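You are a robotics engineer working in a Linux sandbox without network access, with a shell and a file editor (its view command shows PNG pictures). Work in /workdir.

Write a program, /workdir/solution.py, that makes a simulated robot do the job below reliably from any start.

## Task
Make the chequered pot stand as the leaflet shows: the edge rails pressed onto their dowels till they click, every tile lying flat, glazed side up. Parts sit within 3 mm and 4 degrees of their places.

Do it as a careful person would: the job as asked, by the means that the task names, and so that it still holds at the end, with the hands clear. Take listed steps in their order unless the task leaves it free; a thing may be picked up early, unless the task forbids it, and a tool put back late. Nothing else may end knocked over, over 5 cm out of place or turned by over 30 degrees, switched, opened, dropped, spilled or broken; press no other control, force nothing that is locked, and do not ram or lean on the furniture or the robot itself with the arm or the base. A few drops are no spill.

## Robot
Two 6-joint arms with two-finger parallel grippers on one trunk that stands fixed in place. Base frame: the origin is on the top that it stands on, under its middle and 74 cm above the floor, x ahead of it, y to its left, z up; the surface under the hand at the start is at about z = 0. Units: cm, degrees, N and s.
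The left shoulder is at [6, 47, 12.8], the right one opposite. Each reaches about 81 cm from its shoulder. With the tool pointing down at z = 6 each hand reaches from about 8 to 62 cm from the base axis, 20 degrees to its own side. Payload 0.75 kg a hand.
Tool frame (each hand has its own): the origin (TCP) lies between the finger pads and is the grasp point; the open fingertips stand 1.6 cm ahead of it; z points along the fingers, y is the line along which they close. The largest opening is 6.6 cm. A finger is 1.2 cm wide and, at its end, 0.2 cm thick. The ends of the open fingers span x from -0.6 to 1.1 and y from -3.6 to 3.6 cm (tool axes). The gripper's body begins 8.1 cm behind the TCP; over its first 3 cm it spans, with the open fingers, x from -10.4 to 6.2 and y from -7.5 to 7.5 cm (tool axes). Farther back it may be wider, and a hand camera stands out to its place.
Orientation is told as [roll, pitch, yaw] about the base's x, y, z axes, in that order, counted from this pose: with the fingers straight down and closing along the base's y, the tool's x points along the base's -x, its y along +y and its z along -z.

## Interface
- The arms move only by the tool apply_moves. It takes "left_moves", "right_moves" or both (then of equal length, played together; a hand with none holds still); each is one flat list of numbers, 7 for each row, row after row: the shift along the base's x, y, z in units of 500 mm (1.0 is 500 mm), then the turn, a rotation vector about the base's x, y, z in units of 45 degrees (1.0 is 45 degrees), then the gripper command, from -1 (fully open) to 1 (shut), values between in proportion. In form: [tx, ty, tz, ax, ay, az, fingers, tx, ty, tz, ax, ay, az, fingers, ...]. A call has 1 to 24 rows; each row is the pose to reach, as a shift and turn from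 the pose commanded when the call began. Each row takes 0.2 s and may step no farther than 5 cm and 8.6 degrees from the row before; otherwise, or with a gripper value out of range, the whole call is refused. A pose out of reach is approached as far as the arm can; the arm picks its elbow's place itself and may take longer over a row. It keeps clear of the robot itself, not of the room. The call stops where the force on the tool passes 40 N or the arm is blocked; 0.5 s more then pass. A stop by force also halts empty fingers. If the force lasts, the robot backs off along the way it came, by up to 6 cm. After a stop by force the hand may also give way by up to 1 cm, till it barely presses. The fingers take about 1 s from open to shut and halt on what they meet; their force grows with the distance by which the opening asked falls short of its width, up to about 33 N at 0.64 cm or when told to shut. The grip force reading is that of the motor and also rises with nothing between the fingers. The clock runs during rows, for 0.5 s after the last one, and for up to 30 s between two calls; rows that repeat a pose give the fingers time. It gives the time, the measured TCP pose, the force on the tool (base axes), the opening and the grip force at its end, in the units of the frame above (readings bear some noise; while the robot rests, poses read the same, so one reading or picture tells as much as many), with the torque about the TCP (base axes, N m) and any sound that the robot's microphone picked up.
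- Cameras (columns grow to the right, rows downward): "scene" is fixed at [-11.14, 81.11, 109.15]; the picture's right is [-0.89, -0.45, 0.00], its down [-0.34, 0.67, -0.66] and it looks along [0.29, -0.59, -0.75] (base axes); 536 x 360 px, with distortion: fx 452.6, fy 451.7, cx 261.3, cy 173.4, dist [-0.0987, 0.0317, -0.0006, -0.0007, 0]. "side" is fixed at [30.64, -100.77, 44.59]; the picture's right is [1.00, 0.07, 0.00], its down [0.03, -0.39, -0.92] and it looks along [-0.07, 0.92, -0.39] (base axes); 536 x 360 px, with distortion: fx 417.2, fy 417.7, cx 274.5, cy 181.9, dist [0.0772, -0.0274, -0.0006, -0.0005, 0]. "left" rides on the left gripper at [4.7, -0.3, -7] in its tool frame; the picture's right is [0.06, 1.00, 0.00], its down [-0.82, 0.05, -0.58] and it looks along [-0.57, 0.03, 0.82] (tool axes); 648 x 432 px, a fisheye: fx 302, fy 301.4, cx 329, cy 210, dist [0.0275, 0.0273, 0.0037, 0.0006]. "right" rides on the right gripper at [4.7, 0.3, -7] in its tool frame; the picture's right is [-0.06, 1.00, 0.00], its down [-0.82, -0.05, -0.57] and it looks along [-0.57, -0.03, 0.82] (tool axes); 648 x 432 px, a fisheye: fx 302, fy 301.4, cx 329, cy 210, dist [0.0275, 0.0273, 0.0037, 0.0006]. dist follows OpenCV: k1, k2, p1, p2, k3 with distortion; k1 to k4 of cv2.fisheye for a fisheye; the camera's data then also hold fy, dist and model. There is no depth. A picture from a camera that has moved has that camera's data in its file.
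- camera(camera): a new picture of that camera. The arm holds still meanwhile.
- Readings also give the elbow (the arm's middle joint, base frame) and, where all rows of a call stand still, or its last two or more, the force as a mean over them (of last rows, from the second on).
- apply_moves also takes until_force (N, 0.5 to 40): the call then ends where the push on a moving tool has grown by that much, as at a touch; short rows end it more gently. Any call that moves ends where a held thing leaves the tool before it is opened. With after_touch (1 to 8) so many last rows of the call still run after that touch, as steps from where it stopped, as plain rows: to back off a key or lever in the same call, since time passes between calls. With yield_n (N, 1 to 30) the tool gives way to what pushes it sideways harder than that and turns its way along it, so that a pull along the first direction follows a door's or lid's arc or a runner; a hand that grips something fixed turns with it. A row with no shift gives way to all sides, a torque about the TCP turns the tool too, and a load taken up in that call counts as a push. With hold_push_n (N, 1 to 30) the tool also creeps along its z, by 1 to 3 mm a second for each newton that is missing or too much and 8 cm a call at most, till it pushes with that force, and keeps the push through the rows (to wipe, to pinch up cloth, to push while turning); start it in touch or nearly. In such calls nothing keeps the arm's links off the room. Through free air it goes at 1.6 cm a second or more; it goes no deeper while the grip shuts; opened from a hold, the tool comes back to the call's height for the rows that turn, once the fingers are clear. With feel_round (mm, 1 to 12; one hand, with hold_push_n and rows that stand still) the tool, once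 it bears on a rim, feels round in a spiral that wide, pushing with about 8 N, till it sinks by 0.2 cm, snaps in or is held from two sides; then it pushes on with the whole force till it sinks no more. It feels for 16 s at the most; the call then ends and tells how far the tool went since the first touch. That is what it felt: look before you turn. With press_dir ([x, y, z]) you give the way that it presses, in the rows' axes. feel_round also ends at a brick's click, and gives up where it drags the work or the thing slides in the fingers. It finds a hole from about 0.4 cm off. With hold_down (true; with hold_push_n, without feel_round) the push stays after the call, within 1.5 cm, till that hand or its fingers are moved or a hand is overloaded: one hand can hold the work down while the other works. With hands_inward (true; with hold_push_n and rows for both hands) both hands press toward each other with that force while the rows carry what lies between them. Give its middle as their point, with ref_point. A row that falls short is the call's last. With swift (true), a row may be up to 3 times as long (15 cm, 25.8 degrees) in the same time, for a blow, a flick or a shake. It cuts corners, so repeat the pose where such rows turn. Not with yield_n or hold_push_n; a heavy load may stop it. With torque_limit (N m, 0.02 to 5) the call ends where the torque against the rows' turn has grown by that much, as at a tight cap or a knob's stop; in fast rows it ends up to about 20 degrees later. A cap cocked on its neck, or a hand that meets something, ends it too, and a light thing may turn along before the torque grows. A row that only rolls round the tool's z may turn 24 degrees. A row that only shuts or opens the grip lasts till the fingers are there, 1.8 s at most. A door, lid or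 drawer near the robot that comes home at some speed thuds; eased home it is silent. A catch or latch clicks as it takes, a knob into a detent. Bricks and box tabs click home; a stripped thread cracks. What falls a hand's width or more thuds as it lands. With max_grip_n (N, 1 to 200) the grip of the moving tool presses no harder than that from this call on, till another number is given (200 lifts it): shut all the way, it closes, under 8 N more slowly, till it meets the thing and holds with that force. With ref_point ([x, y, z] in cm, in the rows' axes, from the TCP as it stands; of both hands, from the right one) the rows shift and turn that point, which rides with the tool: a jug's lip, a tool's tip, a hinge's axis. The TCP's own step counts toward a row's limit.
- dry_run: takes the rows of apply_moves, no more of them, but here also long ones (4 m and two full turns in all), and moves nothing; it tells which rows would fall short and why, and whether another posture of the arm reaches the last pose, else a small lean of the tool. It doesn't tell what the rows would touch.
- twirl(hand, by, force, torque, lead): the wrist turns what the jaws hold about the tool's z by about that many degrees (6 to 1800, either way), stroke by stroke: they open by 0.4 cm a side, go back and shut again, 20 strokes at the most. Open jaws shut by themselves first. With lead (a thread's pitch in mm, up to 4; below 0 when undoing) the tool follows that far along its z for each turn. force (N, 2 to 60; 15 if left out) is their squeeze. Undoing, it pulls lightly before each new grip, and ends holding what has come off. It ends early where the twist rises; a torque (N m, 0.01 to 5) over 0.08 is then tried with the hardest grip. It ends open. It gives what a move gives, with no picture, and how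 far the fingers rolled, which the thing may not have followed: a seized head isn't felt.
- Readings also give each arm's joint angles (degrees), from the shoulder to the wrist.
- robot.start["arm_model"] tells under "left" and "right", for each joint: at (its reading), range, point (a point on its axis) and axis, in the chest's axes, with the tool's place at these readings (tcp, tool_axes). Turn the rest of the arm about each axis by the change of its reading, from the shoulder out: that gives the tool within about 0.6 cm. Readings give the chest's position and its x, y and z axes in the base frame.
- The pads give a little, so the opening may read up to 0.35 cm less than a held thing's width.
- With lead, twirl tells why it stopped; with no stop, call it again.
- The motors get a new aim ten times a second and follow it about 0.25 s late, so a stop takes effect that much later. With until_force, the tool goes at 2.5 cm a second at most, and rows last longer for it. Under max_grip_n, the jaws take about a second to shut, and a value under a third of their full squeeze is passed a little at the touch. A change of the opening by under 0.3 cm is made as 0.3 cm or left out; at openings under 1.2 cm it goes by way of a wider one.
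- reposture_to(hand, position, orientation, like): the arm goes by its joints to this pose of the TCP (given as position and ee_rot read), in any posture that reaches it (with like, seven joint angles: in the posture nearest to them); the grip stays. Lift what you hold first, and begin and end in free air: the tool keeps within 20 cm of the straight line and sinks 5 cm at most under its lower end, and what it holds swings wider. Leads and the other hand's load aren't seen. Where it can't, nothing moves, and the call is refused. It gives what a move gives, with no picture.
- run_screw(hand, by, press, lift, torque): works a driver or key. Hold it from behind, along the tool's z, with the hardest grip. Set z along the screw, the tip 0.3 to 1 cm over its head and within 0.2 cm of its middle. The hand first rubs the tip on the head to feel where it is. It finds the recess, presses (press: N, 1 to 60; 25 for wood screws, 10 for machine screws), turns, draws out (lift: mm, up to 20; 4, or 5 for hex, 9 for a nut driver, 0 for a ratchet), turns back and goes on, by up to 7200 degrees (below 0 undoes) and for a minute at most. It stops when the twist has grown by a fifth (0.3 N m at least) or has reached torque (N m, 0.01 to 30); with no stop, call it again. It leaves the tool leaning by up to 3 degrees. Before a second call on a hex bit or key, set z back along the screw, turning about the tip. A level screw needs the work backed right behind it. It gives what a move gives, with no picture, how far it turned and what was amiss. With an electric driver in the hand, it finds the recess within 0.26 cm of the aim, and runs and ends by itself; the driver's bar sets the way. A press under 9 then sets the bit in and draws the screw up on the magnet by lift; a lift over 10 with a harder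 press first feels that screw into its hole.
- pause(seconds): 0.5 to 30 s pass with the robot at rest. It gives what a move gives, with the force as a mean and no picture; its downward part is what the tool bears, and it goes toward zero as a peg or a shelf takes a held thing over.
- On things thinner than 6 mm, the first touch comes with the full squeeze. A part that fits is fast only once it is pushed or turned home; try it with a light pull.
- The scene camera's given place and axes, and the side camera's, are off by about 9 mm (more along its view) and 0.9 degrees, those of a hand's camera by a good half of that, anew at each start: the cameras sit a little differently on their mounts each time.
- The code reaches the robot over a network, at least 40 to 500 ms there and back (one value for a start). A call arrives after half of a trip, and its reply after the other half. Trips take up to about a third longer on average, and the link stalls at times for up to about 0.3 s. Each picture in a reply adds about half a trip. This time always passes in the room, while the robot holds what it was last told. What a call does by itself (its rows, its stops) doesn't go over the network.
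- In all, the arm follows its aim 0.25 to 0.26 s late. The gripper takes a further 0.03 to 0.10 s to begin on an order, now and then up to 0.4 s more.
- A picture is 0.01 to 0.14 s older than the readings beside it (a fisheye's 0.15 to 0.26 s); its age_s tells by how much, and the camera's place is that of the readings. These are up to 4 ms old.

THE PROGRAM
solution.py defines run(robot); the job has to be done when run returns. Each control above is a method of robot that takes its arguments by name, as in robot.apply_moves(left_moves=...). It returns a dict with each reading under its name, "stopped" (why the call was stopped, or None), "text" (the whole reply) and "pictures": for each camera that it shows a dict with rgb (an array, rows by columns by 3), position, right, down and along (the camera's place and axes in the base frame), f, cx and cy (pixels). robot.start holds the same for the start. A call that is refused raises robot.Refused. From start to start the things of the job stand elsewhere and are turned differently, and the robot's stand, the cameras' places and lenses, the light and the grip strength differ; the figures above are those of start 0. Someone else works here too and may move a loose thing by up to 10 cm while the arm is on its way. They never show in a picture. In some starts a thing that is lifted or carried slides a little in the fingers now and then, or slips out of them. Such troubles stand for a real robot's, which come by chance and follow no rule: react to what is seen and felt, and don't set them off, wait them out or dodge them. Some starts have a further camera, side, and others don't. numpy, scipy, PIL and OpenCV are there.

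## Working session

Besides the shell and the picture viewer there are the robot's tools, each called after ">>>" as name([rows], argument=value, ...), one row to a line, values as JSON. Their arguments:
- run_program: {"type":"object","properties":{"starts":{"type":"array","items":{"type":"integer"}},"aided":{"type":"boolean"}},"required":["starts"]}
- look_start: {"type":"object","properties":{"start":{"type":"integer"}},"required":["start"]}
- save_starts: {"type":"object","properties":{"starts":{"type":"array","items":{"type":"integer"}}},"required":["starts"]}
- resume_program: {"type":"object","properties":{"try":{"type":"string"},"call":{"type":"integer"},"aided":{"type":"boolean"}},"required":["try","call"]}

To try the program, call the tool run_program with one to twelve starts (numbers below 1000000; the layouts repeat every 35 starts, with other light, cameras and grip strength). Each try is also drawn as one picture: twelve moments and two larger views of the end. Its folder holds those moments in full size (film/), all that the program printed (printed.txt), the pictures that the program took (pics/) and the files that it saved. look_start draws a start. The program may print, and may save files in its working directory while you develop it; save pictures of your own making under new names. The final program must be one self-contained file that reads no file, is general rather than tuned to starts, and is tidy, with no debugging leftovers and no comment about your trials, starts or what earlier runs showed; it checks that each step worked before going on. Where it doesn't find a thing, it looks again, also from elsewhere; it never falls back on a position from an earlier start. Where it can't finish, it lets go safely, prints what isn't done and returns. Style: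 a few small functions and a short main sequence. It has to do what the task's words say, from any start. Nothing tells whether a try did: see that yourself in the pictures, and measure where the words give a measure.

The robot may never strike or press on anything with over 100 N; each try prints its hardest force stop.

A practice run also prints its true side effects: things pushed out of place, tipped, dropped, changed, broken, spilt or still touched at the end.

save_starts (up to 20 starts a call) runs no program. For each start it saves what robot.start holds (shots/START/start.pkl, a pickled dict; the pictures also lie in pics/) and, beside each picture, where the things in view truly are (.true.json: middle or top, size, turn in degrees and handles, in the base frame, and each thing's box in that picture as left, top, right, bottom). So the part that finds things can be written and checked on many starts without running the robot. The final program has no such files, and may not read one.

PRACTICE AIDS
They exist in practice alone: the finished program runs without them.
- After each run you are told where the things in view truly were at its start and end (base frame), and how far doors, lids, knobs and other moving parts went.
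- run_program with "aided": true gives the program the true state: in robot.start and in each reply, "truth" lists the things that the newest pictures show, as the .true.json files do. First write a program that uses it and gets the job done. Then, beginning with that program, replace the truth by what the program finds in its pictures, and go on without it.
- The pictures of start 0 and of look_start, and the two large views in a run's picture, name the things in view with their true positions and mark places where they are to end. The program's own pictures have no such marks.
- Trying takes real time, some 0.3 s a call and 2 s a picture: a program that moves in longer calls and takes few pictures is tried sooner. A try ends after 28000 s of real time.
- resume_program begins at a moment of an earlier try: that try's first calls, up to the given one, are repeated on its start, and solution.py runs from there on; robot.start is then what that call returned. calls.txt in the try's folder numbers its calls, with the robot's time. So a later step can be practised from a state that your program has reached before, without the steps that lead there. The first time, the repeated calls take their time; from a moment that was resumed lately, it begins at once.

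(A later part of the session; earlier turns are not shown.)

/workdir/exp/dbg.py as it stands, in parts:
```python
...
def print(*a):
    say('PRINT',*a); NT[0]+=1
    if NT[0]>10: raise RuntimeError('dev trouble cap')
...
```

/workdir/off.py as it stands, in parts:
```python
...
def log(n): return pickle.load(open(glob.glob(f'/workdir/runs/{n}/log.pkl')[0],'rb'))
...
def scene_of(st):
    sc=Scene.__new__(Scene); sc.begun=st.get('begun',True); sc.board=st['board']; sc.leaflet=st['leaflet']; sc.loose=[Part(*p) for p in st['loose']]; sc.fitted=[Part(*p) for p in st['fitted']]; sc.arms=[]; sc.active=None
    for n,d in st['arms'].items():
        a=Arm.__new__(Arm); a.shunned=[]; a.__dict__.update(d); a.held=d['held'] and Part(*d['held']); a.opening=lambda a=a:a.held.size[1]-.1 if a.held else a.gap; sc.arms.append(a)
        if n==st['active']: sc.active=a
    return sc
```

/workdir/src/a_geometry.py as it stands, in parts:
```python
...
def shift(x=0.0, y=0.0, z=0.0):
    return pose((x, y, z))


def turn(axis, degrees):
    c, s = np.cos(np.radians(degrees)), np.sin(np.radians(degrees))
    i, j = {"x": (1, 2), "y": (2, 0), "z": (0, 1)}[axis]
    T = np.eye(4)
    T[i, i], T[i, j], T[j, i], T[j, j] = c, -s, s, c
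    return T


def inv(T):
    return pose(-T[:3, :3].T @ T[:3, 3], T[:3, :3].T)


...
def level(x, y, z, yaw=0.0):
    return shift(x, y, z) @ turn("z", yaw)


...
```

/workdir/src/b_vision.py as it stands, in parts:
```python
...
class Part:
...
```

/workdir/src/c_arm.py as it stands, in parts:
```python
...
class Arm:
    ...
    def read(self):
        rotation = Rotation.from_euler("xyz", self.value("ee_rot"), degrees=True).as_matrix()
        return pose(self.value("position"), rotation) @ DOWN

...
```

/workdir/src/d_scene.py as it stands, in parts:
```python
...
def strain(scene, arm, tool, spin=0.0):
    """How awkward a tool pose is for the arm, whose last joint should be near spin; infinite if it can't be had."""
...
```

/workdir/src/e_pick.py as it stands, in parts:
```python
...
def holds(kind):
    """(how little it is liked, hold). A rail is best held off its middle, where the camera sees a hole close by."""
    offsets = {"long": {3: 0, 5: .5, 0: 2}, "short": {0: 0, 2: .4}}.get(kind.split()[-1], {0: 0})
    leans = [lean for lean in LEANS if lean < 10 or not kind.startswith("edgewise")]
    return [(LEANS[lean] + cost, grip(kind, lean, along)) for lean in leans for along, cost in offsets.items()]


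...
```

```bash
cd /workdir && cat src/e_pick.py
```

```text
# ---------------------------------------------------------------- choosing and taking a part

LEANS = {20: 0, 14: .2, 8: .4, 28: .6, 0: .8}   # leans of the tool (degrees), with how little they are liked
TIP = corners((1.3, 0, 0), (.35, 0, 1.6))       # the corners of the fingertips, in the tool's frame


def bite(kind, hold):
    """How far the fingertips reach below a part's top; hold is the tool's pose in the part's frame."""
    return SIZE[kind][2] / 2 - apply(hold, TIP)[:, 2].min()


def leaning(lean):
    """The tool's pose with the middle of its fingertips at the origin."""
    return DOWN @ turn("y", lean) @ shift(*-TIP.mean(0))


def grip(kind, lean, along=0.0):
    """A hold by the very top of a part's sides, which leaves the fingers clear of ribs and neighbours."""
    hold = shift(along) @ leaning(lean)
    return shift(z=bite(kind, hold) - (.6 if is_tile(kind) else .68)) @ hold


def holds(kind):
    """(how little it is liked, hold). A rail is best held off its middle, where the camera sees a hole close by."""
    offsets = {"long": {3: 0, 5: .5, 0: 2}, "short": {0: 0, 2: .4}}.get(kind.split()[-1], {0: 0})
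    leans = [lean for lean in LEANS if lean < 10 or not kind.startswith("edgewise")]
    return [(LEANS[lean] + cost, grip(kind, lean, along)) for lean in leans for along, cost in offsets.items()]


def quarters(kind):
    return [turn("z", angle) for angle in range(0, 360, 90 if is_tile(kind) else 180)]


def opening_for(kind):
    return 6.2 if is_tile(kind) else 3.8


def crowded(scene, part, tool):
    """Whether the open fingers would come down on the board or on another part."""
    half = opening_for(part.kind) / 2
    tips = apply(tool, [(x, side * (half + y), z) for side in (1, -1) for x in (-.3, 1)
                        for y, z in ((0, 1.6), (.3, 1.6), (.7, .6))])
    boxes = [(other.pose, other.size) for other in scene.others(part)]
    boxes.append((scene.board @ shift(z=-BOARD[2] / 2), np.array(BOARD)))
    return any((abs(apply(inv(T), tips)) < size / 2 + (.25, .25, .05)).all(1).any() for T, size in boxes)


def best_pick(scene, arm, part, hold, spin=0.0, before=None):
    """(cost, the part's pose turned as it is to be gripped); a turn that was chosen before isn't given up lightly."""
    options = [(strain(scene, arm, T @ hold, spin) + strain(scene, arm, shift(z=7) @ T @ hold, spin) / 4
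                + 20 * crowded(scene, part, T @ hold) + 10 * (before is not None and angle(T, before) > 45), T)
               for T in (part.pose @ Q for Q in quarters(part.kind))]
    return min(options, key=cost_of)


def best_hold(scene, arm, part):
    """(cost, hold)"""
    return min(((cost + best_pick(scene, arm, part, hold)[0], hold) for cost, hold in holds(part.kind)), key=cost_of)


def best_drop(scene, arm, kind, goal, hold):
    """(cost, the quarter turn of the goal that suits the arm)"""
    spin = arm.angles()[5] if arm.held else 0.0
    options = [(strain(scene, arm, goal @ Q @ hold, spin) + strain(scene, arm, shift(z=5) @ goal @ Q @ hold, spin) / 4, Q)
               for Q in quarters(kind)]
    return min(options, key=cost_of)


def choose(scene, places):
    """The next job: (arm, part, hold, place). The place is None if the part has to go to the other arm first."""
    kind = places[0].kind
    parts = scene.lying(kind)
    if not parts:
        raise Trouble(f"no {NAME[kind]} is to be found")
    ways = [(arm, cost, hold) for arm in scene.arms for cost, hold in holds(kind)]
    pick = np.array([[cost + best_pick(scene, arm, part, hold)[0] for arm, cost, hold in ways] for part in parts])
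    drop = np.array([[best_drop(scene, arm, kind, scene.board @ place.pose, hold)[0] for arm, _, hold in ways]
                     for place in places])
    direct = pick[:, None] + drop
    relayed = pick.min(1)[:, None] + drop.min(1) + 6
    cost = np.minimum(np.minimum(direct.min(2), relayed), 1e3)
    pairs = zip(*linear_sum_assignment(cost))
    i, j = min(pairs, key=lambda ij: (not scene.on_board(parts[ij[0]]), cost[ij] > 15,
                                      ways[pick[ij[0]].argmin()][0] is not scene.active, cost[ij]))
    if cost[i, j] >= 1e3:
        scene.loose.remove(parts[i])
        raise Trouble(f"no arm can bring a {NAME[kind]} to its place")
    if direct[i, j].min() <= relayed[i, j]:
        arm, _, hold = ways[direct[i, j].argmin()]
        return arm, parts[i], hold, places[j]
    arm, _, hold = ways[pick[i].argmin()]
    return arm, parts[i], hold, None


def see_again(scene, arm, part):
    """Bring a loose part's pose up to date, or strike it off if it isn't there."""
    view = arm.look()
    seen, share = measure_loose(view, part, scene.others(part))
    if share < .8:
        fits = [measure_loose(view, other, scene.others(part))
                for other in find_parts(view, part.kind, part.pose[:2, 3], 5, part.pose[2, 3])]
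        seen, share = max([(seen, share)] + [fit for fit in fits if distance(fit[0], part.pose) < 2.5], key=lambda fit: fit[1])
    if share < SURE:
        scene.loose.remove(part)
        raise Trouble(f"the {NAME[part.kind]} isn't where it was")
    part.pose = seen


def holding(arm):
    return abs(arm.opening() + .1 - arm.held.size[1]) < .35


def grasp(arm, kind, T):
    gap = arm.gap
    arm.fingers(0)
    arm.held = Part(kind, inv(arm.tool()) @ T)
    if not holding(arm):
        arm.held = None
        arm.shunned.append(arm.tool())
        arm.fingers(gap)
        raise Trouble(f"the fingers missed the {NAME[kind]}")


def release(arm, gap):
    arm.held = None
    arm.rise(-.6)
    arm.fingers(gap)
    arm.rise(2.2)


def see_held(arm, view, just_taken=False):
    """Bring the held part's pose in the fingers up to date; it may have slid."""
    part = in_fingers(arm, view)[0]
    give = np.array((0, .15, 0, 4, 0, 4) if just_taken else (0, .004, 0, .7, 0, .7))    # against the pads
    seen, share = measure(view, part, give + (.6, 0, .5, 0, 6, 0))
    if not just_taken:
        unmoved = view.share(part.pose, view.in_sight(lambda eye: part_edges(part.kind, eye))(part.pose))
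        if unmoved > share - .05:
            seen = part.pose
    if share < .7:
        slid = [measure(view, part, 1.5 * give + (1, 0, 1, 0, 20, 0), start=part.pose @ shift(x, 0, z) @ turn("y", angle))
                for x in (-.6, 0, .6) for z in (0, -.4) for angle in (-12, 0, 12)]
        seen, share = max([(seen, share + .05)] + slid, key=lambda fit: fit[1])
    if share < .5 or not holding(arm):
        raise Trouble(f"the {NAME[part.kind]} doesn't sit well in the fingers")
    arm.held.pose = inv(view.tool) @ seen


def pick_up(scene, arm, part, hold, place):
    """Take a part so that the wrist needs to turn little on the way to the board."""
    goal = scene.board @ (place.pose if place else level(0, 0, 1, 90))
    spin = arm.joints_for(goal @ best_drop(scene, arm, part.kind, goal, hold)[1] @ hold)[5]
    taken = best_pick(scene, arm, part, hold, spin)[1]

    def above(height):
        return shift(z=max(height - 1.5, 0)) @ taken @ shift(z=min(height, 1.5)) @ hold

    def aim():
        see_again(scene, arm, part)
        cost, T = best_pick(scene, arm, part, hold, spin, taken)
        if cost == np.inf:
            raise Trouble(f"the {NAME[part.kind]} lies awkwardly")
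        return T

    arm.gap = opening_for(part.kind)
    for _ in range(3):
        go(scene, arm, above(6))
        taken = aim()
        if angle(above(6), arm.tool()) < 12:
            break
    arm.glide(above(2.6), .9)
    for _ in range(3):
        arm.glide(above(1.5))
        taken = aim()
        miss = difference(above(1.5), arm.tool())
        if np.linalg.norm(miss[:3]) < .7 and np.linalg.norm(miss[3:]) < 6:
            break
        go(scene, arm, above(3.5))
    arm.settle(above(0), .16, 3)
    scene.begun, arm.origin = True, taken
    scene.loose.remove(part)
    grasp(arm, part.kind, taken)
    arm.travel(shift(z=4.5) @ arm.tool(), speed=1.5)
    see_held(arm, arm.look(), True)


# ---------------------------------------------------------------- laying a part aside, and righting one that has fallen

def cramped(scene, spot):
    return sum(8 * max(8.5 - distance(spot, part.pose), 0)**2 for part in scene.loose)


def free_spot(scene, arm, taker):
    """Where the held part can lie so that the taker gets it again: before the board or, a rail, on its ribs.
    If there is no room, where it came from."""
    kind, hold = arm.held.kind, inv(arm.held.pose)
    if is_tile(kind):
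        spots = [scene.board @ level(-14.5, y, .6 - BOARD[2], yaw) for y in range(-30, 31, 3) for yaw in (0, 45)]
    else:
        spots = [scene.board @ level(x, y, 1.05, 90) for x in (-3.8, 0, 3.8) for y in ((-2, 0, 2) if kind == "short" else (0,))]
    cost, spot = min(((best_drop(scene, arm, kind, spot, hold)[0] + best_hold(scene, taker, Part(kind, spot))[0]
                       + cramped(scene, spot), spot) for spot in spots), key=cost_of)
    return arm.origin if cost > 100 else spot @ best_drop(scene, arm, kind, spot, hold)[1]


def come_down(scene, arm, tool):
    go(scene, arm, shift(z=4.5) @ tool, 2.5)
    for height in (3, 1.4):
        arm.glide(shift(z=height) @ tool, .9)
    arm.glide(tool)


def put_down(scene, arm, taker):
    part = Part(arm.held.kind, free_spot(scene, arm, taker))
    come_down(scene, arm, part.pose @ inv(arm.held.pose))
    scene.loose.append(part)
    release(arm, opening_for(part.kind))
    return part


def easiest_hold(scene, part):
    """(arm, hold)"""
    cost, hold, arm = min((best_hold(scene, arm, part) + (arm,) for arm in scene.arms), key=cost_of)
    if cost == np.inf:
        scene.loose.remove(part)
        raise Trouble(f"no arm reaches the {NAME[part.kind]}")
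    return arm, hold


def strokes(spot):
    """Two quarter turns for a tile that lies at the spot, onto its edge and on: (hold, pose before, pose after)."""
    flat, upright = spot @ shift(z=.15), spot @ shift(z=(TILE[0] - TILE[2]) / 2)
    return (leaning(35), flat, upright @ turn("y", -90)), (leaning(-48), upright @ turn("y", 90), flat)


def turning_spot(scene, arm):
    """Where on the mat, beside the board, the arm can best turn a tile over."""
    spots = [scene.board @ level(x, y * arm.side, .6 - BOARD[2], yaw)
             for x in (-12, -8, -4, 0, 4, 8) for y in (28, 32, 36) for yaw in range(0, 360, 15)]
    return min(spots, key=lambda spot: cramped(scene, spot) + sum(
        strain(scene, arm, T @ hold) for hold, *poses in strokes(spot) for T in poses))


def right_tile(scene, part):
    """Bring the glaze of an upturned tile to the top, and look how it lies then."""
    arm, hold = easiest_hold(scene, part)
    pick_up(scene, arm, part, hold, None)
    spot, hold = turning_spot(scene, arm), inv(arm.held.pose)
    come_down(scene, arm, spot @ best_drop(scene, arm, part.kind, spot, hold)[1] @ hold)
    release(arm, OPEN)
    arm.origin = spot
    for hold, before, after in strokes(spot):
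        come_down(scene, arm, before @ hold)
        grasp(arm, part.kind, before)
        come_down(scene, arm, after @ inv(arm.held.pose))
        release(arm, OPEN)
    look_round(scene, arm, [(*spot[:2, 3], 45)])


def study(scene, part):
    """A fallen rail as three pictures from side by side show it; one leaves its height and roll in doubt."""
    arm, hold = easiest_hold(scene, part)
    T = best_pick(scene, arm, part, hold)[1]
    arm.gap = OPEN
    views = [view_from(scene, arm, *(T @ shift(-2, y))[:2, 3], heading(T) * arm.side, 15) for y in (-5, 0, 5)]
    scene.loose.remove(part)
    fits = [(0, None, None)]
    for kind, z in itertools.product(FALLEN[part.kind.split()[-1]], (1.7, 3, 4.3)):
        sights = [(view, view.in_sight(lambda eye: part_edges(kind, eye))) for view in views]
        for guess, slope in itertools.product(rail_guesses(views[1], kind, T[:2, 3], 4, z), (-6, 6)):
            seen, share = fit_edges(sights, guess @ turn("y", slope), (2, 2, 2, 15, 15, 8), (14, 9, 6, 4, 3), guess)
            fits.append((share * dark_bar(views[1], kind, seen), kind, seen))
    share, kind, seen = max(fits, key=cost_of)
    if share < SURE:
        raise Trouble(f"the {NAME[part.kind]} isn't where it was")
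    scene.loose.append(Part(kind, seen))
    return scene.loose[-1]


def tip_over(scene, arm):
    """Stand an edgewise rail on the ribs, leaning so far that it sinks onto a broad face as the fingers leave it."""
    tools = [scene.board @ level(0, 0, 1.6, yaw) @ turn("x", roll) @ inv(arm.held.pose)
             for yaw in (90, 270) for roll in (42, -42)]
    come_down(scene, arm, min(tools, key=lambda tool: strain(scene, arm, tool, arm.angles()[5])))
    arm.held = None
    arm.fingers(2.2)
    arm.travel(arm.tool() @ shift(z=-4), speed=1)


def swing(T, length):
    """Tool poses that take a rail by one end, lift it, spin it round and lay it down, pivoting between the fingers."""
    reach = length - 1.8
    arc = [T @ shift(length / 2 - 1 - reach * np.sin(a), 0, .35 + reach * np.cos(a)) @ turn("z", 180) @ leaning(lean)
           for a, lean in zip(np.radians(np.linspace(20, 90, 7)), np.linspace(55, 40, 7))]
    take = T @ shift(length / 2 - reach) @ leaning(-55)
    return [take, shift(z=reach + 2) @ take, shift(z=2.5) @ arc[0]] + arc


def swing_over(scene, part):
    """Turn an upturned rail that lies on the ribs."""
    options = [(sum(strain(scene, arm, tool) for tool in swing(T, part.size[0])), arm, T)
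               for arm in scene.arms for T in (part.pose @ Q for Q in quarters(part.kind))]
    _, arm, T = min(options, key=cost_of)
    take, lifted, spun, *arc = swing(T, part.size[0])
    arm.gap = opening_for(part.kind)
    come_down(scene, arm, take)
    scene.loose.remove(part)
    grasp(arm, part.kind, T)
    arm.travel(lifted, speed=1.5)
    go(scene, arm, spun, 2.5)
    arm.travel(*arc[:-1], speed=1.2)
    arm.glide(shift(z=1) @ arc[-1], .9)
    arm.glide(arc[-1])
    release(arm, opening_for(part.kind))


def right_rail(scene, part):
    """Bring a fallen rail to the board and turn it there, and look how it lies then."""
    part = study(scene, part)
    arm, hold = easiest_hold(scene, part)
    pick_up(scene, arm, part, hold, None)
    if part.kind.startswith("edgewise"):
        tip_over(scene, arm)
    elif any(rings(arm.look(), part.kind.split()[-1], arm.tool() @ arm.held.pose)):
        put_down(scene, arm, arm)
        scene.loose.pop()
    else:
        swing_over(scene, put_down(scene, arm, arm))
    look_round(scene, scene.active, [(*scene.board[:2, 3], 90)])
```

```bash
cd /workdir && cat src/f_fit.py src/g_main.py; cat exp/dbg.py
```

```text
# ---------------------------------------------------------------- fitting a part

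DOWEL, RIDGE = 1.05, .5     # heights over the board that a rail and a tile have to pass
FEEL = [(0, 0), (1, 0), (-1, 0), (0, 1), (0, -1), (1, 1), (2.2, 0), (1, -1), (-1, -1), (-2.2, 0), (-1, 1)]


def line_up(scene, arm, place, rim, twist=0.0):
    """Steer the held part over its place by sight. Returns the tool's pose with the part level with the rim."""
    cost, quarter = best_drop(scene, arm, place.kind, scene.board @ place.pose, inv(arm.held.pose))
    if cost == np.inf:
        raise Trouble(f"the {NAME[place.kind]} can't be fitted as it is held")

    def above(board, height):
        return board @ shift(z=height) @ place.pose @ quarter @ turn("z", twist) @ inv(arm.held.pose)

    board, height = scene.board, 4.5
    for _ in range(7):
        if height > 3:
            go(scene, arm, above(board, height), 2.5)
        else:
            arm.glide(above(board, height + .8), .9)
            arm.glide(above(board, height))
        view, aimed = arm.look(), above(board, height)
        see_held(arm, view)
        board = see_board(scene, arm, view)
        if board is None:
            board, height = locate_board(scene, arm), 4.5
        elif distance(above(board, height), aimed) < (1.5 if height > 3 else .5):
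            if height < 3:
                ready = arm.raised(above(board, rim), .35)
                arm.settle(ready, .07 if is_tile(place.kind) else .06, 6)
                if abs(difference(ready, arm.tool())[2]) < .3:
                    return above(board, rim)
            height = 1.8
    raise Trouble(f"the {NAME[place.kind]} can't be lined up")


def sink(arm, touch, depth):
    """Lower the tool below its pose at the rim. While the part is caught there, slide it about under a light load."""
    drift, wind = np.zeros(3), 0.0
    for spot in FEEL:
        for _ in range(3):
            arm.push(pose(drift) @ arm.raised(touch, -depth), wind)
            miss = difference(touch, arm.tool())[:3]
            if miss[2] > .6 * depth or arm.value("force")[2] > 22:
                return miss[2] > .6 * depth
            wind = min(wind + .15, max(.9 - depth, 0))
            miss = (miss + (touch @ DOWN)[:3, :2] @ spot * .15) * (1, 1, 0)
            size = np.linalg.norm(miss)
            drift += miss * np.clip(1.3 * size, .1, .25) / size
            if size < .06:
                break
    return False


def inspect(scene, place, view):
    """A part's pose from its place, as a shift and turn; None if it isn't seen there."""
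    board = see_board(scene, scene.active, view, [Part(place.kind, scene.board @ place.pose)])
    if board is None:
        return None
    part = Part(place.kind, board @ place.pose)
    spread = (.5, .5, .3, 5, 5, 5) if is_tile(place.kind) else (.5, .5, .3, 1, 3, 2)
    seen, share = measure(view, part, spread, scene.others(place))
    if is_tile(place.kind) and distance(seen, part.pose) < .35 and abs(seen[2, 3] - part.pose[2, 3]) < .6:
        seen = measure(view, part, (.5, .5, .03, .7, .7, 5), scene.others(place))[0]    # a free slant blurs the shift
    return to_vector(inv(part.pose) @ seen) if share > .5 else None


def back_off(arm):
    arm.gap = OPEN
    arm.travel(shift(z=3.5) @ arm.tool(), speed=1.5)
    return arm.look()


def handiest(scene, part, turned=False):
    """The arm that best lays its fingertips on a part's top, and its pose there; turned asks for another side."""
    options = []
    for arm in scene.arms:
        for lean, cost in LEANS.items():
            hold = grip(part.kind, lean)
            for touch in (part.pose @ Q @ shift(z=bite(part.kind, hold)) @ hold for Q in quarters(part.kind)):
                swing = angle(touch, arm.tool())
                change = swing / 60 + 8 * (turned and swing < 45) if arm is scene.active else 6
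                options.append((cost + change + max(strain(scene, arm, shift(z=z) @ touch) for z in (0, 6)), arm, touch))
    cost, arm, touch = min(options, key=cost_of)
    if cost == np.inf:
        raise Trouble(f"no arm reaches the {NAME[part.kind]}")
    return arm, touch


def look_at(scene, place, turned=False):
    arm, touch = handiest(scene, Part(place.kind, scene.board @ place.pose), turned)
    arm.gap = OPEN
    go(scene, arm, shift(z=5) @ touch)
    return arm.look()


def fingertips_on(scene, part):
    """Bring shut fingertips just over the part's top. Returns the arm and its pose where they touch it."""
    arm, touch = handiest(scene, part)
    arm.gap = 0
    go(scene, arm, shift(z=4) @ touch)
    arm.glide(shift(z=1.4) @ touch, .9)
    arm.settle(arm.raised(touch, .4), .15, 3)
    return arm, touch


def press(scene, rail, along):
    """Press a rail with the fingertips, harder and harder, until it clicks or the force is spent."""
    clicks = scene.clicks()
    arm, touch = fingertips_on(scene, Part(rail.kind, scene.board @ rail.pose @ shift(along * HOLE[rail.kind], 0, .2)))
    wind, force = .2, np.zeros(3)
    while scene.clicks() <= clicks and force[2] < 32 and np.linalg.norm(force) < 35 and wind < 14:
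        wind += .6 if np.linalg.norm(force) < 27 else .3
        arm.push(touch, wind)
        force = arm.value("force")
    arm.rise(2.5)


def press_home(scene):
    """Press the rails, those near the hand first, until there have been as many clicks as there are rails."""
    rails = sorted(scene.rails(), key=lambda rail: distance(scene.board @ rail.pose, scene.active.tool()))
    for count, (along, rail) in enumerate(itertools.product((0, .6, -.6), rails)):
        if scene.clicks() >= len(rails):
            return
        if count and see_board(scene, scene.active, back_off(scene.active)) is None:
            locate_board(scene, scene.active)
        press(scene, rail, along)


def seat_rail(scene, place, view):
    """Press a rail home if it sits on its dowels. Tells whether it does."""
    off = inspect(scene, place, view)
    if off is None:
        off = inspect(scene, place, look_at(scene, place, True))
    in_line = off is not None and abs(off[0]) < .4 and abs(off[1]) < .25 and abs(off[5]) < 2
    if not in_line and scene.clicks() <= len(scene.rails()):
        return False
    scene.fitted.append(place)
    press_home(scene)
    if scene.clicks() < len(scene.rails()):
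        off = inspect(scene, place, look_at(scene, place))
        if off is None or off[2] > .7 or abs(off[4]) > 2:
            scene.fitted.remove(place)
    return place in scene.fitted


def fit_rail(scene, arm, place):
    for twist in (0, .7, -.7):
        if sink(arm, line_up(scene, arm, place, DOWEL, twist), .7):
            break
        arm.rise(1.5)
    else:
        raise Trouble(f"the {NAME[place.kind]} doesn't go onto its dowels")
    arm.push(arm.tool())
    release(arm, 2.6)
    if not seat_rail(scene, place, back_off(arm)):
        raise Trouble(f"the {NAME[place.kind]} isn't on its dowels")


def lies_flat(off, slack):
    """A tile can only ride on a rib if a corner of it stands out over the rib's crest."""
    corner = abs(off[:2]).max() + TILE[0] / 2 * np.radians(abs(off[5]))
    return corner < .16 * slack and off[2] < .3 and np.hypot(*off[3:5]) < 3


def nudge(scene, place, off):
    """Draw a tile that rides on a rib down into its pocket, with the fingertips on its glaze."""
    tile = scene.board @ place.pose @ from_vector(off)
    arm, touch = fingertips_on(scene, Part(place.kind, level(*tile[:3, 3], heading(tile))))
    arm.push(touch, .6)
    way = (scene.board @ place.pose - tile)[:3, 3] * (1, 1, 0)
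    goal = pose(way * (1 + .12 / (np.linalg.norm(way) + .01))) @ arm.tool()
    drift = np.zeros(3)
    for _ in range(4):
        drift += difference(goal, arm.tool())[:3] * (1, 1, 0)
        arm.push(pose(drift) @ touch, .8)
    arm.rise(2.5)


def bed_tile(scene, place, view):
    """Help a tile into its pocket if it isn't quite in. Tells whether it lies there."""
    for slack in (1, 1.1, 1.2, 1.25, 1.3, 1.35):
        off = inspect(scene, place, view)
        if off is None:
            view = look_at(scene, place, True)
        elif lies_flat(off, slack):
            scene.fitted.append(place)
            return True
        elif np.hypot(*off[:2]) < 1.5:
            nudge(scene, place, off)
            view = back_off(scene.active)
        else:
            break
    return False


def lay_tile(scene, arm, place):
    clicks, touch = scene.clicks(), line_up(scene, arm, place, RIDGE)
    sink(arm, touch, RIDGE - np.clip(bite(place.kind, inv(arm.held.pose)) - .36, .22, .4))
    release(arm, 4.95)
    if not bed_tile(scene, place, back_off(arm)):
        raise Trouble(f"the {NAME[place.kind]} doesn't lie in its pocket")
    scene.unchecked.append(place)
    if scene.clicks() < clicks:
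        press_home(scene)


# ---------------------------------------------------------------- the job

def nearly_in(scene, part, place):
    offs = [inv(scene.board @ place.pose @ Q) @ part.pose for Q in quarters(place.kind)]
    return part.kind == place.kind and any(np.linalg.norm(off[:3, 3]) < 1.3 and abs(heading(off)) < 8 for off in offs)


def finish(scene, part, place):
    """Work in a part that already lies over its place, without lifting it. Tells whether that worked."""
    view = look_at(scene, place)
    scene.loose.remove(part)
    if not (bed_tile if is_tile(part.kind) else seat_rail)(scene, place, view):
        scene.loose.append(part)
        return False
    if is_tile(part.kind):
        scene.unchecked.append(place)
    return True


def fit_next(scene):
    """Bring a part of the kind whose turn it is to its place, or on its way there."""
    kind = scene.open_places()[0].kind
    places = [place for place in scene.open_places() if place.kind == kind]
    if not scene.lying(*FALLEN[kind]):
        search(scene, kind)
    if scene.lying(*FALLEN[kind]):
        return (right_tile if is_tile(kind) else right_rail)(scene, scene.lying(*FALLEN[kind])[0])
    if any(nearly_in(scene, *pair) and finish(scene, *pair) for pair in itertools.product(scene.loose, places)):
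        return
    arm, part, hold, place = choose(scene, places)
    pick_up(scene, arm, part, hold, place)
    if place is None:
        put_down(scene, arm, scene.arms[arm is scene.arms[0]])
    elif is_tile(kind):
        lay_tile(scene, arm, place)
    else:
        fit_rail(scene, arm, place)


def check_next(scene):
    """Look once more at the nearest tile that has been laid."""
    place = min(scene.unchecked, key=lambda place: distance(scene.board @ place.pose, scene.active.tool()))
    view = look_at(scene, place)
    scene.unchecked.remove(place)
    scene.fitted.remove(place)
    if not bed_tile(scene, place, view):
        raise Trouble(f"a {NAME[place.kind]} has come out of its pocket")


def assemble(scene):
    """One step of the work. True while there is more to do."""
    if scene.open_places():
        fit_next(scene)
    elif scene.unchecked:
        check_next(scene)
    else:
        press_home(scene)
        return False
    return True


def free_hand(scene):
    """Lift the working hand clear, and lay down what it still holds."""
    arm = scene.active
    if arm.held and not holding(arm):
        arm.held = None
    arm.rise(2)
    if arm.held:
        put_down(scene, arm, arm)
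    arm.gap = OPEN


def recover(scene):
    """Free the hand and see what has become of the board and of things near the hand."""
    arm = scene.active
    spot = arm.tool()[:2, 3]
    free_hand(scene)
    if scene.leaflet is not None:
        if distance(arm.tool(), scene.board) < 25:
            locate_board(scene, arm)
        look_round(scene, arm, [(*spot, 45)])


def persist(scene, step):
    """Repeat a step while it has more to do, and after setbacks unless there are too many in a row."""
    setbacks = 0
    for _ in range(70):
        try:
            if setbacks:
                recover(scene)
            if not step(scene):
                return
            setbacks = 0
        except Trouble as trouble:
            print(f"Setback: {trouble}.")
            setbacks += 1
            if setbacks > 7:
                break
    raise Trouble("the work doesn't get on")


def withdraw(scene):
    if scene.active:
        free_hand(scene)
        park(scene, scene.active)


def report(scene):
    missing = [NAME[place.kind] for place in scene.open_places()]
    faults = [f"{missing.count(name)} x {name} not fitted" for name in NAME.values() if name in missing]
    if scene.clicks() < len(scene.rails()):
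        faults.append(f"{len(scene.rails()) - scene.clicks()} x rail not clicked home")
    print("Not done: " + ", ".join(faults) + "." if faults else "All rails have clicked and all tiles lie flat.")


def run(robot):
    scene = Scene(robot)
    for steps in ((calibrate, survey, assemble), (withdraw,)):
        try:
            for step in steps:
                persist(scene, step)
        except Trouble as trouble:
            print(f"Giving up: {trouble}.")
    report(scene)


# ---- development wrapper
import pickle, time, traceback, copy, sys
LOG=[]; OUT=open('out.txt','w'); np.set_printoptions(linewidth=200,suppress=True,precision=2)
SC=[None]; TRUTH=[None]; NP=[0]; NC=[0]; NOW=[0]
def say(*a): OUT.write(' '.join([f'[{NC[0]} {NOW[0]}]']+[str(x) for x in a])+'\n'); OUT.flush()
NT=[0]
def print(*a):
    say('PRINT',*a); NT[0]+=1
    if NT[0]>10: raise RuntimeError('dev trouble cap')
def snap():
    s=SC[0]
    if s is None: return None
    return dict(begun=s.begun,unchecked=len(s.unchecked),board=s.board,leaflet=s.leaflet,loose=[(p.kind,p.pose) for p in s.loose],fitted=[(p.kind,p.pose) for p in s.fitted],active=s.active and s.active.name,
      arms={a.name:dict({k:copy.copy(v) for k,v in a.__dict__.items() if k not in('robot','reply','held')},held=a.held and (a.held.kind,a.held.pose.copy())) for a in s.arms})
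class Rb:
    def __init__(s,r): s.r=r; s.start=r.start; s.Refused=r.Refused
    def apply_moves(s,**k):
        R=s.r.apply_moves(**k); NC[0]+=1; NOW[0]=R['time']
        if R['time']>2000: raise RuntimeError('dev time cap')
        for k in R:
            if 'reach' in k: say('   !!',k,R[k])
        if R.get('heard') or R['stopped']: say('   !!',R.get('heard'),(R['stopped'] or '')[:150])
        return R
    def camera(s,**k):
        s.last=s.r.camera(**k); NC[0]+=1; NP[0]+=1; TRUTH[0]=s.last.get('truth')
        if s.last.get('heard'): say('   !! camera heard',s.last['heard'])
        return s.last
def stack(): return '>'.join(f.name for f in traceback.extract_stack() if f.name in TRACK)
_play=Arm.play; _look=Arm.look
def play(self,poses):
    try: _play(self,poses)
    finally: LOG.append(dict(tag='play',call=NC[0],n=self.name,aim=self.aim,read=self.read(),tool=self.tool(),bias=self.bias.copy(),reply={k:v for k,v in self.reply.items() if k not in('truth','pictures','text')},rows=len(poses),where=stack()))
def look(self):
    v=_look(self); r=self.robot.last; pic=dict(r['pictures'][self.name]); pic['rgb']=cv2.imencode('.png',pic['rgb'])[1]
    LOG.append(dict(tag='pic',call=NC[0],k=NP[0],n=self.name,pic=pic,pose=v.pose,tool=v.tool,read=v.read,gap=self.opening()+(.1 if self.held else 0),truth=TRUTH[0],held=self.held and (self.held.kind,self.held.pose.copy()),where=stack(),time=NOW[0],scene=snap()))
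    return v
Arm.play=play; Arm.look=look
_init=Scene.__init__
def init(self,robot): _init(self,robot); SC[0]=self
Scene.__init__=init
def dump(): pickle.dump(LOG,open('log.pkl','wb'))
TRACK={'calibrate','survey','search','pick_up','put_down','line_up','sink','press','nudge','recover','back_off','release','locate_board','settle','park','check_next','look_at'}
def wrap(name,after=None,before=None):
    f=globals()[name]
    def g(*a,**k):
        if before: before(*a,**k)
        r=f(*a,**k)
        if after: after(r,*a,**k)
        return r
    globals()[name]=g
def near(T):
    if not TRUTH[0]: return ''
    t=min(TRUTH[0],key=lambda t:np.linalg.norm(T[:3,3]-t['centre'])); return f"truth {t['name'][:5]} {t['centre']} yaw {t['yaw']} tilt {t['tilt']}"
wrap('fit_errors',lambda r,s,g:say('calib',round(r,2),len(g),to_vector(s.board)[[0,1,5]],*[(a.error,round(a.mount_share,2)) for a in s.arms]))
wrap('survey',lambda r,s:say('survey',{k:sum(p.kind==k for p in s.loose) for k in SIZE}))
wrap('look_round',lambda r,s,a,sp,*k:len(sp)==1 and say(' look_round',a.name,np.round(sp[0]),{k:sum(p.kind==k for p in s.loose) for k in SIZE}))
wrap('assemble',before=lambda s:LOG.append(dict(tag='step',call=NC[0],scene=snap())))
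wrap('choose',lambda r,s,p:say('JOB',r[0].name,r[1].kind,r[1].pose[:3,3],'tilt',round(tilt(r[1].pose)),'->',r[3] and r[3].pose[:2,3],'lean',round(to_vector(r[2]@DOWN)[4]),'x',r[2][0,3].round(1)))
wrap('pick_up',lambda r,s,a,p,h,pl:say('  held pic',NP[0],'tilt was',round(tilt(p.pose)),to_vector(h@a.held.pose),'bite',round(bite(p.kind,inv(a.held.pose)),2),a.opening()))
_held=see_held
def see_held(arm,view,just_taken=False):
    b=arm.held.pose; _held(arm,view,just_taken); d=to_vector(inv(b)@arm.held.pose)
    if not just_taken and (abs(d[:3]).max()>.1 or abs(d[3:]).max()>1): say('  held changed pic',NP[0],d)
_mb=measure_board; LASTQ=[0]
def measure_board(*a,**k):
    r=_mb(*a,**k); LASTQ[0]=max(LASTQ[0],r[1]); return r
_sb=see_board
def see_board(scene,arm,view,*a):
    b=scene.board; LASTQ[0]=0; r=_sb(scene,arm,view,*a)
    if r is None or LASTQ[0]<.7 or distance(r,b)>.25: say('  board pic',NP[0],round(LASTQ[0],2),r is not None and difference(r,b))
    return r
wrap('line_up',lambda r,s,a,p,rim,*k:say('  lined',difference(a.tool(),a.raised(r,.35))))
_sink=sink
def sink(arm,touch,depth):
    n=NC[0]; r=_sink(arm,touch,depth); say('  sink',r,'steps',NC[0]-n,'depth',round(depth,2),difference(arm.tool(),touch)[:3],arm.value('force')); return r
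wrap('inspect',lambda r,s,p,v:say('  inspect pic',NP[0],r,near(s.board@p.pose)))
wrap('press',lambda r,s,p,al:say('  pressed',al,s.clicks(),[e['reply'][s.active.name+'_force'] for e in LOG if e['tag']=='play' and e['where'].endswith('press') and e['n']==s.active.name][-2]))
wrap('nudge',lambda r,s,p,o:say('  NUDGED'))
_run=run
def run(robot):
    try: _run(Rb(robot))
    except BaseException: say(traceback.format_exc()); raise
    finally: say('END cpu',round(time.process_time())); dump()
def tiles_near(x,y): return [(t['name'][:5],t['centre'],t['yaw'],t['tilt']) for t in TRUTH[0] or [] if np.hypot(t['centre'][0]-x,t['centre'][1]-y)<7]
wrap('right_tile',lambda r,s,p:say('  TURNED',s.active.origin[:2,3],tiles_near(*s.active.origin[:2,3]),[(q.kind,q.pose[:3,3]) for q in s.loose if distance(q.pose,s.active.origin)<7]),before=lambda s,p:say('TURN',p.kind,p.pose[:3,3]))
TRACK|={'right_tile','come_down'}
_rp=lambda s,**k:(lambda R:(say('REPOSTURE',k,R['text'][:600].replace('\n',' | ')),R)[1])(s.r.reposture_to(**k))
Rb.reposture_to=_rp
```

```bash
cd /workdir && cat ed.py && cat off.py | head -120 && ls exp runs | head -120
```

```text
def edit(p,pairs):
    p='/workdir/src/'+p; s=open(p).read()
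    for a,b in pairs:
        if isinstance(a,tuple):
            i=s.index(a[0]); j=s.index(a[1],i) if a[1] else len(s); s=s[:i]+b+s[j:]
        else:
            assert s.count(a)==1,(p,a,s.count(a)); s=s.replace(a,b)
    open(p,'w').write(s)
import pickle,sys
import glob
for f in ('a_geometry','b_vision','b2_find','c_arm','d_scene','e_pick','f_fit','g_main'): exec(open(f'/workdir/src/{f}.py').read())
from tools import sheet,load,truth,zoom,gam
np.set_printoptions(linewidth=200,suppress=True,precision=2)
class Fake:
    def __init__(s,start): s.start=start
def draw(v,T,edges,k=1.0,im=None,col=(255,0,0)):
    if im is None: im=cv2.resize((255*(v.image/255.)**.7).astype(np.uint8),None,fx=k,fy=k,interpolation=cv2.INTER_CUBIC)
    for p in v.project(T,edges.points): cv2.circle(im,tuple(int(a*8) for a in np.clip((p+.5)*k-.5,-1e4,1e4)),8,col,-1,cv2.LINE_AA,3)
    return im
def logview(e):
    pic=dict(e['pic'])
    if pic['rgb'].ndim<3: pic['rgb']=cv2.imdecode(pic['rgb'],1)
    v=View(pic); v.pose=e['pose']; v.tool=e['tool']; v.read=e['read']; v.mask_fingers(v.tool,e['gap']); return v
def log(n): return pickle.load(open(glob.glob(f'/workdir/runs/{n}/log.pkl')[0],'rb'))
def pics(n): return {e['k']:e for e in log(n) if e['tag']=='pic'}
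def scene_of(st):
    sc=Scene.__new__(Scene); sc.begun=st.get('begun',True); sc.board=st['board']; sc.leaflet=st['leaflet']; sc.loose=[Part(*p) for p in st['loose']]; sc.fitted=[Part(*p) for p in st['fitted']]; sc.arms=[]; sc.active=None
    for n,d in st['arms'].items():
        a=Arm.__new__(Arm); a.shunned=[]; a.__dict__.update(d); a.held=d['held'] and Part(*d['held']); a.opening=lambda a=a:a.held.size[1]-.1 if a.held else a.gap; sc.arms.append(a)
        if n==st['active']: sc.active=a
    return sc
exp:
base.py
dbg.py
e1.py
e2.py
e3.py
e4.py
e5.py
e6.py
e7.py
e8.py
e9.py
kin.py
plancheck.py
showheld.py
showtile.py
sol020.py
sol021.py
sol023.py
sol024.py
sol026.py

runs:
003_start3
004_start0
005_start0
005_start1
006_start0
007_start0
008_start0
008_start1
009_start2
010_start2
011_start2
012_start2
013_start2
014_start2
015_start2
016_start2
017_start2
018_start2
019_start0
019_start2
020_start0
020_start2
020_start4
021_start1
021_start3
021_start5
022_start3
023_start24
023_start28
023_start5
023_start6
023_start7
023_start8
024_start10
024_start11
024_start12
024_start13
024_start14
024_start15
024_start16
024_start17
024_start19
024_start33
024_start7
024_start9
025_start3
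025_start33
025_start7
025_start9
026_start10
026_start16
026_start18
026_start20
026_start21
026_start22
026_start23
026_start25
026_start26
026_start33
026_start7
026_start9
```

```bash
cd /workdir && cat exp/e7.py; cat exp/plancheck.py | head -60
```

```text
TODO=[1,-1]
def assemble(scene):
    scene.begun=True
    if scene.lying('clay'): turn_over(scene,scene.lying('clay')[0]); return True
    if not TODO: return False
    side=TODO.pop()
    turn_over(scene,min([p for p in scene.loose if is_tile(p.kind)],key=lambda p:distance(p.pose,shift(30,30*side)@scene.board@shift(-37))))
    return True
_cd=come_down
def come_down(scene,arm,tool):
    _cd(scene,arm,tool); say('   down',difference(arm.tool(),tool),arm.value('force')); arm.look()
exec(open('/workdir/off.py').read())
import time
# offline plan check over all layouts, with routes
L=log('019_start0'); st=[e for e in L if e['tag']=='step'][0]['scene']
worst=[]
_route=route
def check(sc,arm,a,b,tag):
    a,b=(shift(z=max(CARRY-T[2,3],0))@T for T in (a,b))
    ts=route(sc,arm,a,b,3); m=np.array([margins(sc,arm,T)[1:] for T in ts])
    q=np.array([arm.joints_for(T) for T in ts])
    worst.append((m[:,0].min(),m[:,1].min(),len(ts),abs(np.diff(q,axis=0)).max(),tag))
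t0=time.time(); relays=0
for s in range(35):
    sc=scene_of(st); sc.begun=False; tr=truth(s); sc.fitted=[]; sc.loose=[]; sc.active=None
    for a in sc.arms: a.error=a.error*0; a.held=None
    for t in tr:
        k=t['name'].split()[0]
        if k in SIZE: sc.loose.append(Part(k,level(*t['centre'],t['yaw']+(90 if k=='short' else 0))))
    yb=round([p for p in sc.loose if p.kind=='long'][0].pose[1,3]-27.8); sc.board=level(37,yb,2.8); sc.leaflet=shift(52.2,yb-2)
    at={a:shift(27,42*a.side,22)@DOWN for a in sc.arms}
    while sc.open_places():
        pl=sc.open_places(); pl=[p for p in pl if p.kind==pl[0].kind]
        arm,part,hold,place=choose(sc,pl)
        if sc.active not in (None,arm): o=sc.active; check(sc,o,at[o],shift(27,42*o.side,22)@DOWN,(s,'park')); at[o]=shift(27,42*o.side,22)@DOWN
        sc.active=arm; spin=0
        g=sc.board@(place.pose if place else level(0,0,1,90)); spin=arm.joints_for(g@best_drop(sc,arm,part.kind,g,hold)[1]@hold)[5]
        c,T=best_pick(sc,arm,part,hold,spin); P=shift(z=6)@T@hold
        check(sc,arm,at[arm],P,(s,'to',part.kind,round(c,1))); sc.loose.remove(part); arm.held=Part(part.kind,inv(hold)); arm.angles=lambda q=arm.joints_for(P):q
        if place: g=sc.board@place.pose; c,Q=best_drop(sc,arm,part.kind,g,hold); D=g@Q@hold; sc.fitted.append(place)
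        else: spot=free_spot(sc,arm,sc.arms[arm is sc.arms[0]]); D=spot@hold; sc.loose.append(Part(part.kind,spot)); relays+=1; c=0
        check(sc,arm,P,shift(z=4.5)@D,(s,'carry',part.kind,round(c,1),round(arm.joints_for(D)[5]-arm.joints_for(P)[5]))); arm.held=None; at[arm]=shift(z=4)@D
print(time.time()-t0,relays,len(worst))
for key in (0,1): 
    for w in sorted(worst,key=lambda w:w[key])[:6]: print(np.round(w[:4],1),w[4])
for w in sorted(worst,key=lambda w:-w[3])[:3]: print(np.round(w[:4],1),w[4])
print(sorted([w[4][3] for w in worst if len(w[4])>3])[-10:]); print(sorted([abs(w[4][4]) for w in worst if len(w[4])>4 and w[4][2] in('long','short')])[-10:])
print([w[4] for w in worst if len(w[4])>4 and abs(w[4][4])>120][:12])
```

```bash
cd /workdir && cat > /tmp/t1.py <<'E'
exec(open('/workdir/off.py').read())
L=log('026_start7'); st=[e for e in L if e['tag']=='step'][0]['scene']
sc=scene_of(st); sc.loose=[]; sc.fitted=[]
for a in sc.arms: a.error=a.error*0
for yb in (-5,0,5,10):
  sc.board=level(37,yb,2.8); sc.leaflet=shift(52.2,yb-2)
  for kind in ('edgewise long','edgewise short'):
    for arm in sc.arms:
      out=[]
      for c,hold in holds(kind):
        arm.held=Part(kind,inv(hold))
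        opts=[(strain(sc,arm,sc.board@level(x,y,1.6,yaw)@turn('x',roll)@hold),x,y,yaw,roll) for x in (-3.5,0,3.5) for y in ((-3,0,3) if 'short' in kind else (0,)) for yaw in (75,90,105,255,270,285) for roll in (42,-42)]
        b=min(opts); out.append((round(b[0],1),)+b[1:])
      print(yb,kind,arm.name,out)
E
python3 /tmp/t1.py
```

```text
-5 edgewise long right [(np.float64(0.9), -3.5, 0, 75, -42), (np.float64(1.1), -3.5, 0, 270, -42), (np.float64(1.0), -3.5, 0, 75, -42), (np.float64(1.0), 3.5, 0, 75, -42), (np.float64(0.9), 0, 0, 75, -42), (np.float64(1.1), -3.5, 0, 75, -42)]
-5 edgewise long left [(np.float64(1.2), -3.5, 0, 255, 42), (np.float64(2.3), -3.5, 0, 105, 42), (np.float64(1.1), 3.5, 0, 255, 42), (np.float64(0.8), 3.5, 0, 255, 42), (np.float64(0.9), -3.5, 0, 255, 42), (np.float64(0.9), 3.5, 0, 255, 42)]
-5 edgewise short right [(np.float64(0.9), -3.5, 3, 75, -42), (np.float64(0.9), -3.5, 0, 75, -42), (np.float64(0.4), -3.5, -3, 75, 42), (np.float64(0.9), -3.5, 3, 75, -42)]
-5 edgewise short left [(np.float64(1.1), -3.5, 3, 270, 42), (np.float64(1.1), -3.5, 0, 255, 42), (np.float64(0.8), 3.5, -3, 255, 42), (np.float64(0.8), 3.5, 0, 255, 42)]
0 edgewise long right [(np.float64(1.1), -3.5, 0, 90, -42), (np.float64(1.1), 3.5, 0, 105, -42), (np.float64(1.1), 3.5, 0, 90, -42), (np.float64(1.0), 3.5, 0, 90, -42), (np.float64(0.9), 0, 0, 90, -42), (np.float64(0.9), -3.5, 0, 75, -42)]
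0 edgewise long left [(np.float64(1.1), -3.5, 0, 270, 42), (np.float64(1.1), 3.5, 0, 255, 42), (np.float64(1.1), 3.5, 0, 270, 42), (np.float64(1.0), 3.5, 0, 270, 42), (np.float64(0.9), 0, 0, 270, 42), (np.float64(0.9), -3.5, 0, 285, 42)]
0 edgewise short right [(np.float64(0.9), -3.5, -3, 75, -42), (np.float64(0.9), -3.5, -3, 75, -42), (np.float64(0.9), -3.5, 0, 75, -42), (np.float64(0.9), -3.5, 0, 75, -42)]
0 edgewise short left [(np.float64(0.9), -3.5, 3, 285, 42), (np.float64(0.9), -3.5, 3, 285, 42), (np.float64(0.9), -3.5, 0, 285, 42), (np.float64(0.9), -3.5, 0, 285, 42)]
5 edgewise long right [(np.float64(1.2), -3.5, 0, 105, -42), (np.float64(2.3), -3.5, 0, 255, -42), (np.float64(1.1), 3.5, 0, 105, -42), (np.float64(0.8), 3.5, 0, 105, -42), (np.float64(0.9), -3.5, 0, 105, -42), (np.float64(0.9), 3.5, 0, 105, -42)]
5 edgewise long left [(np.float64(0.9), -3.5, 0, 285, 42), (np.float64(1.1), -3.5, 0, 90, 42), (np.float64(1.0), -3.5, 0, 285, 42), (np.float64(1.0), 3.5, 0, 285, 42), (np.float64(0.9), 0, 0, 285, 42), (np.float64(1.1), -3.5, 0, 285, 42)]
5 edgewise short right [(np.float64(1.1), -3.5, -3, 90, -42), (np.float64(1.1), -3.5, 0, 105, -42), (np.float64(0.8), 3.5, 3, 105, -42), (np.float64(0.8), 3.5, 0, 105, -42)]
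5 edgewise short left [(np.float64(0.9), -3.5, -3, 285, 42), (np.float64(0.9), -3.5, 0, 285, 42), (np.float64(0.4), -3.5, 3, 285, -42), (np.float64(0.9), -3.5, -3, 285, 42)]
10 edgewise long right [(np.float64(2.9), 3.5, 0, 285, 42), (np.float64(3.5), 3.5, 0, 285, 42), (np.float64(2.3), 3.5, 0, 285, 42), (np.float64(2.8), 3.5, 0, 285, 42), (np.float64(3.2), 3.5, 0, 285, 42), (np.float64(0.9), -3.5, 0, 105, -42)]
10 edgewise long left [(np.float64(1.0), -3.5, 0, 90, 42), (np.float64(0.9), 0, 0, 90, 42), (np.float64(0.7), -3.5, 0, 285, -42), (np.float64(0.7), -3.5, 0, 285, -42), (np.float64(0.7), -3.5, 0, 90, 42), (np.float64(0.3), -3.5, 0, 285, -42)]
10 edgewise short right [(np.float64(1.1), -3.5, -3, 105, -42), (np.float64(1.9), -3.5, -3, 105, -42), (np.float64(0.8), 3.5, -3, 105, -42), (np.float64(0.8), 0, -3, 105, -42)]
10 edgewise short left [(np.float64(0.3), -3.5, 3, 285, -42), (np.float64(0.6), -3.5, 3, 285, -42), (np.float64(0.2), -3.5, 3, 270, -42), (np.float64(0.3), -3.5, 3, 285, -42)]
```

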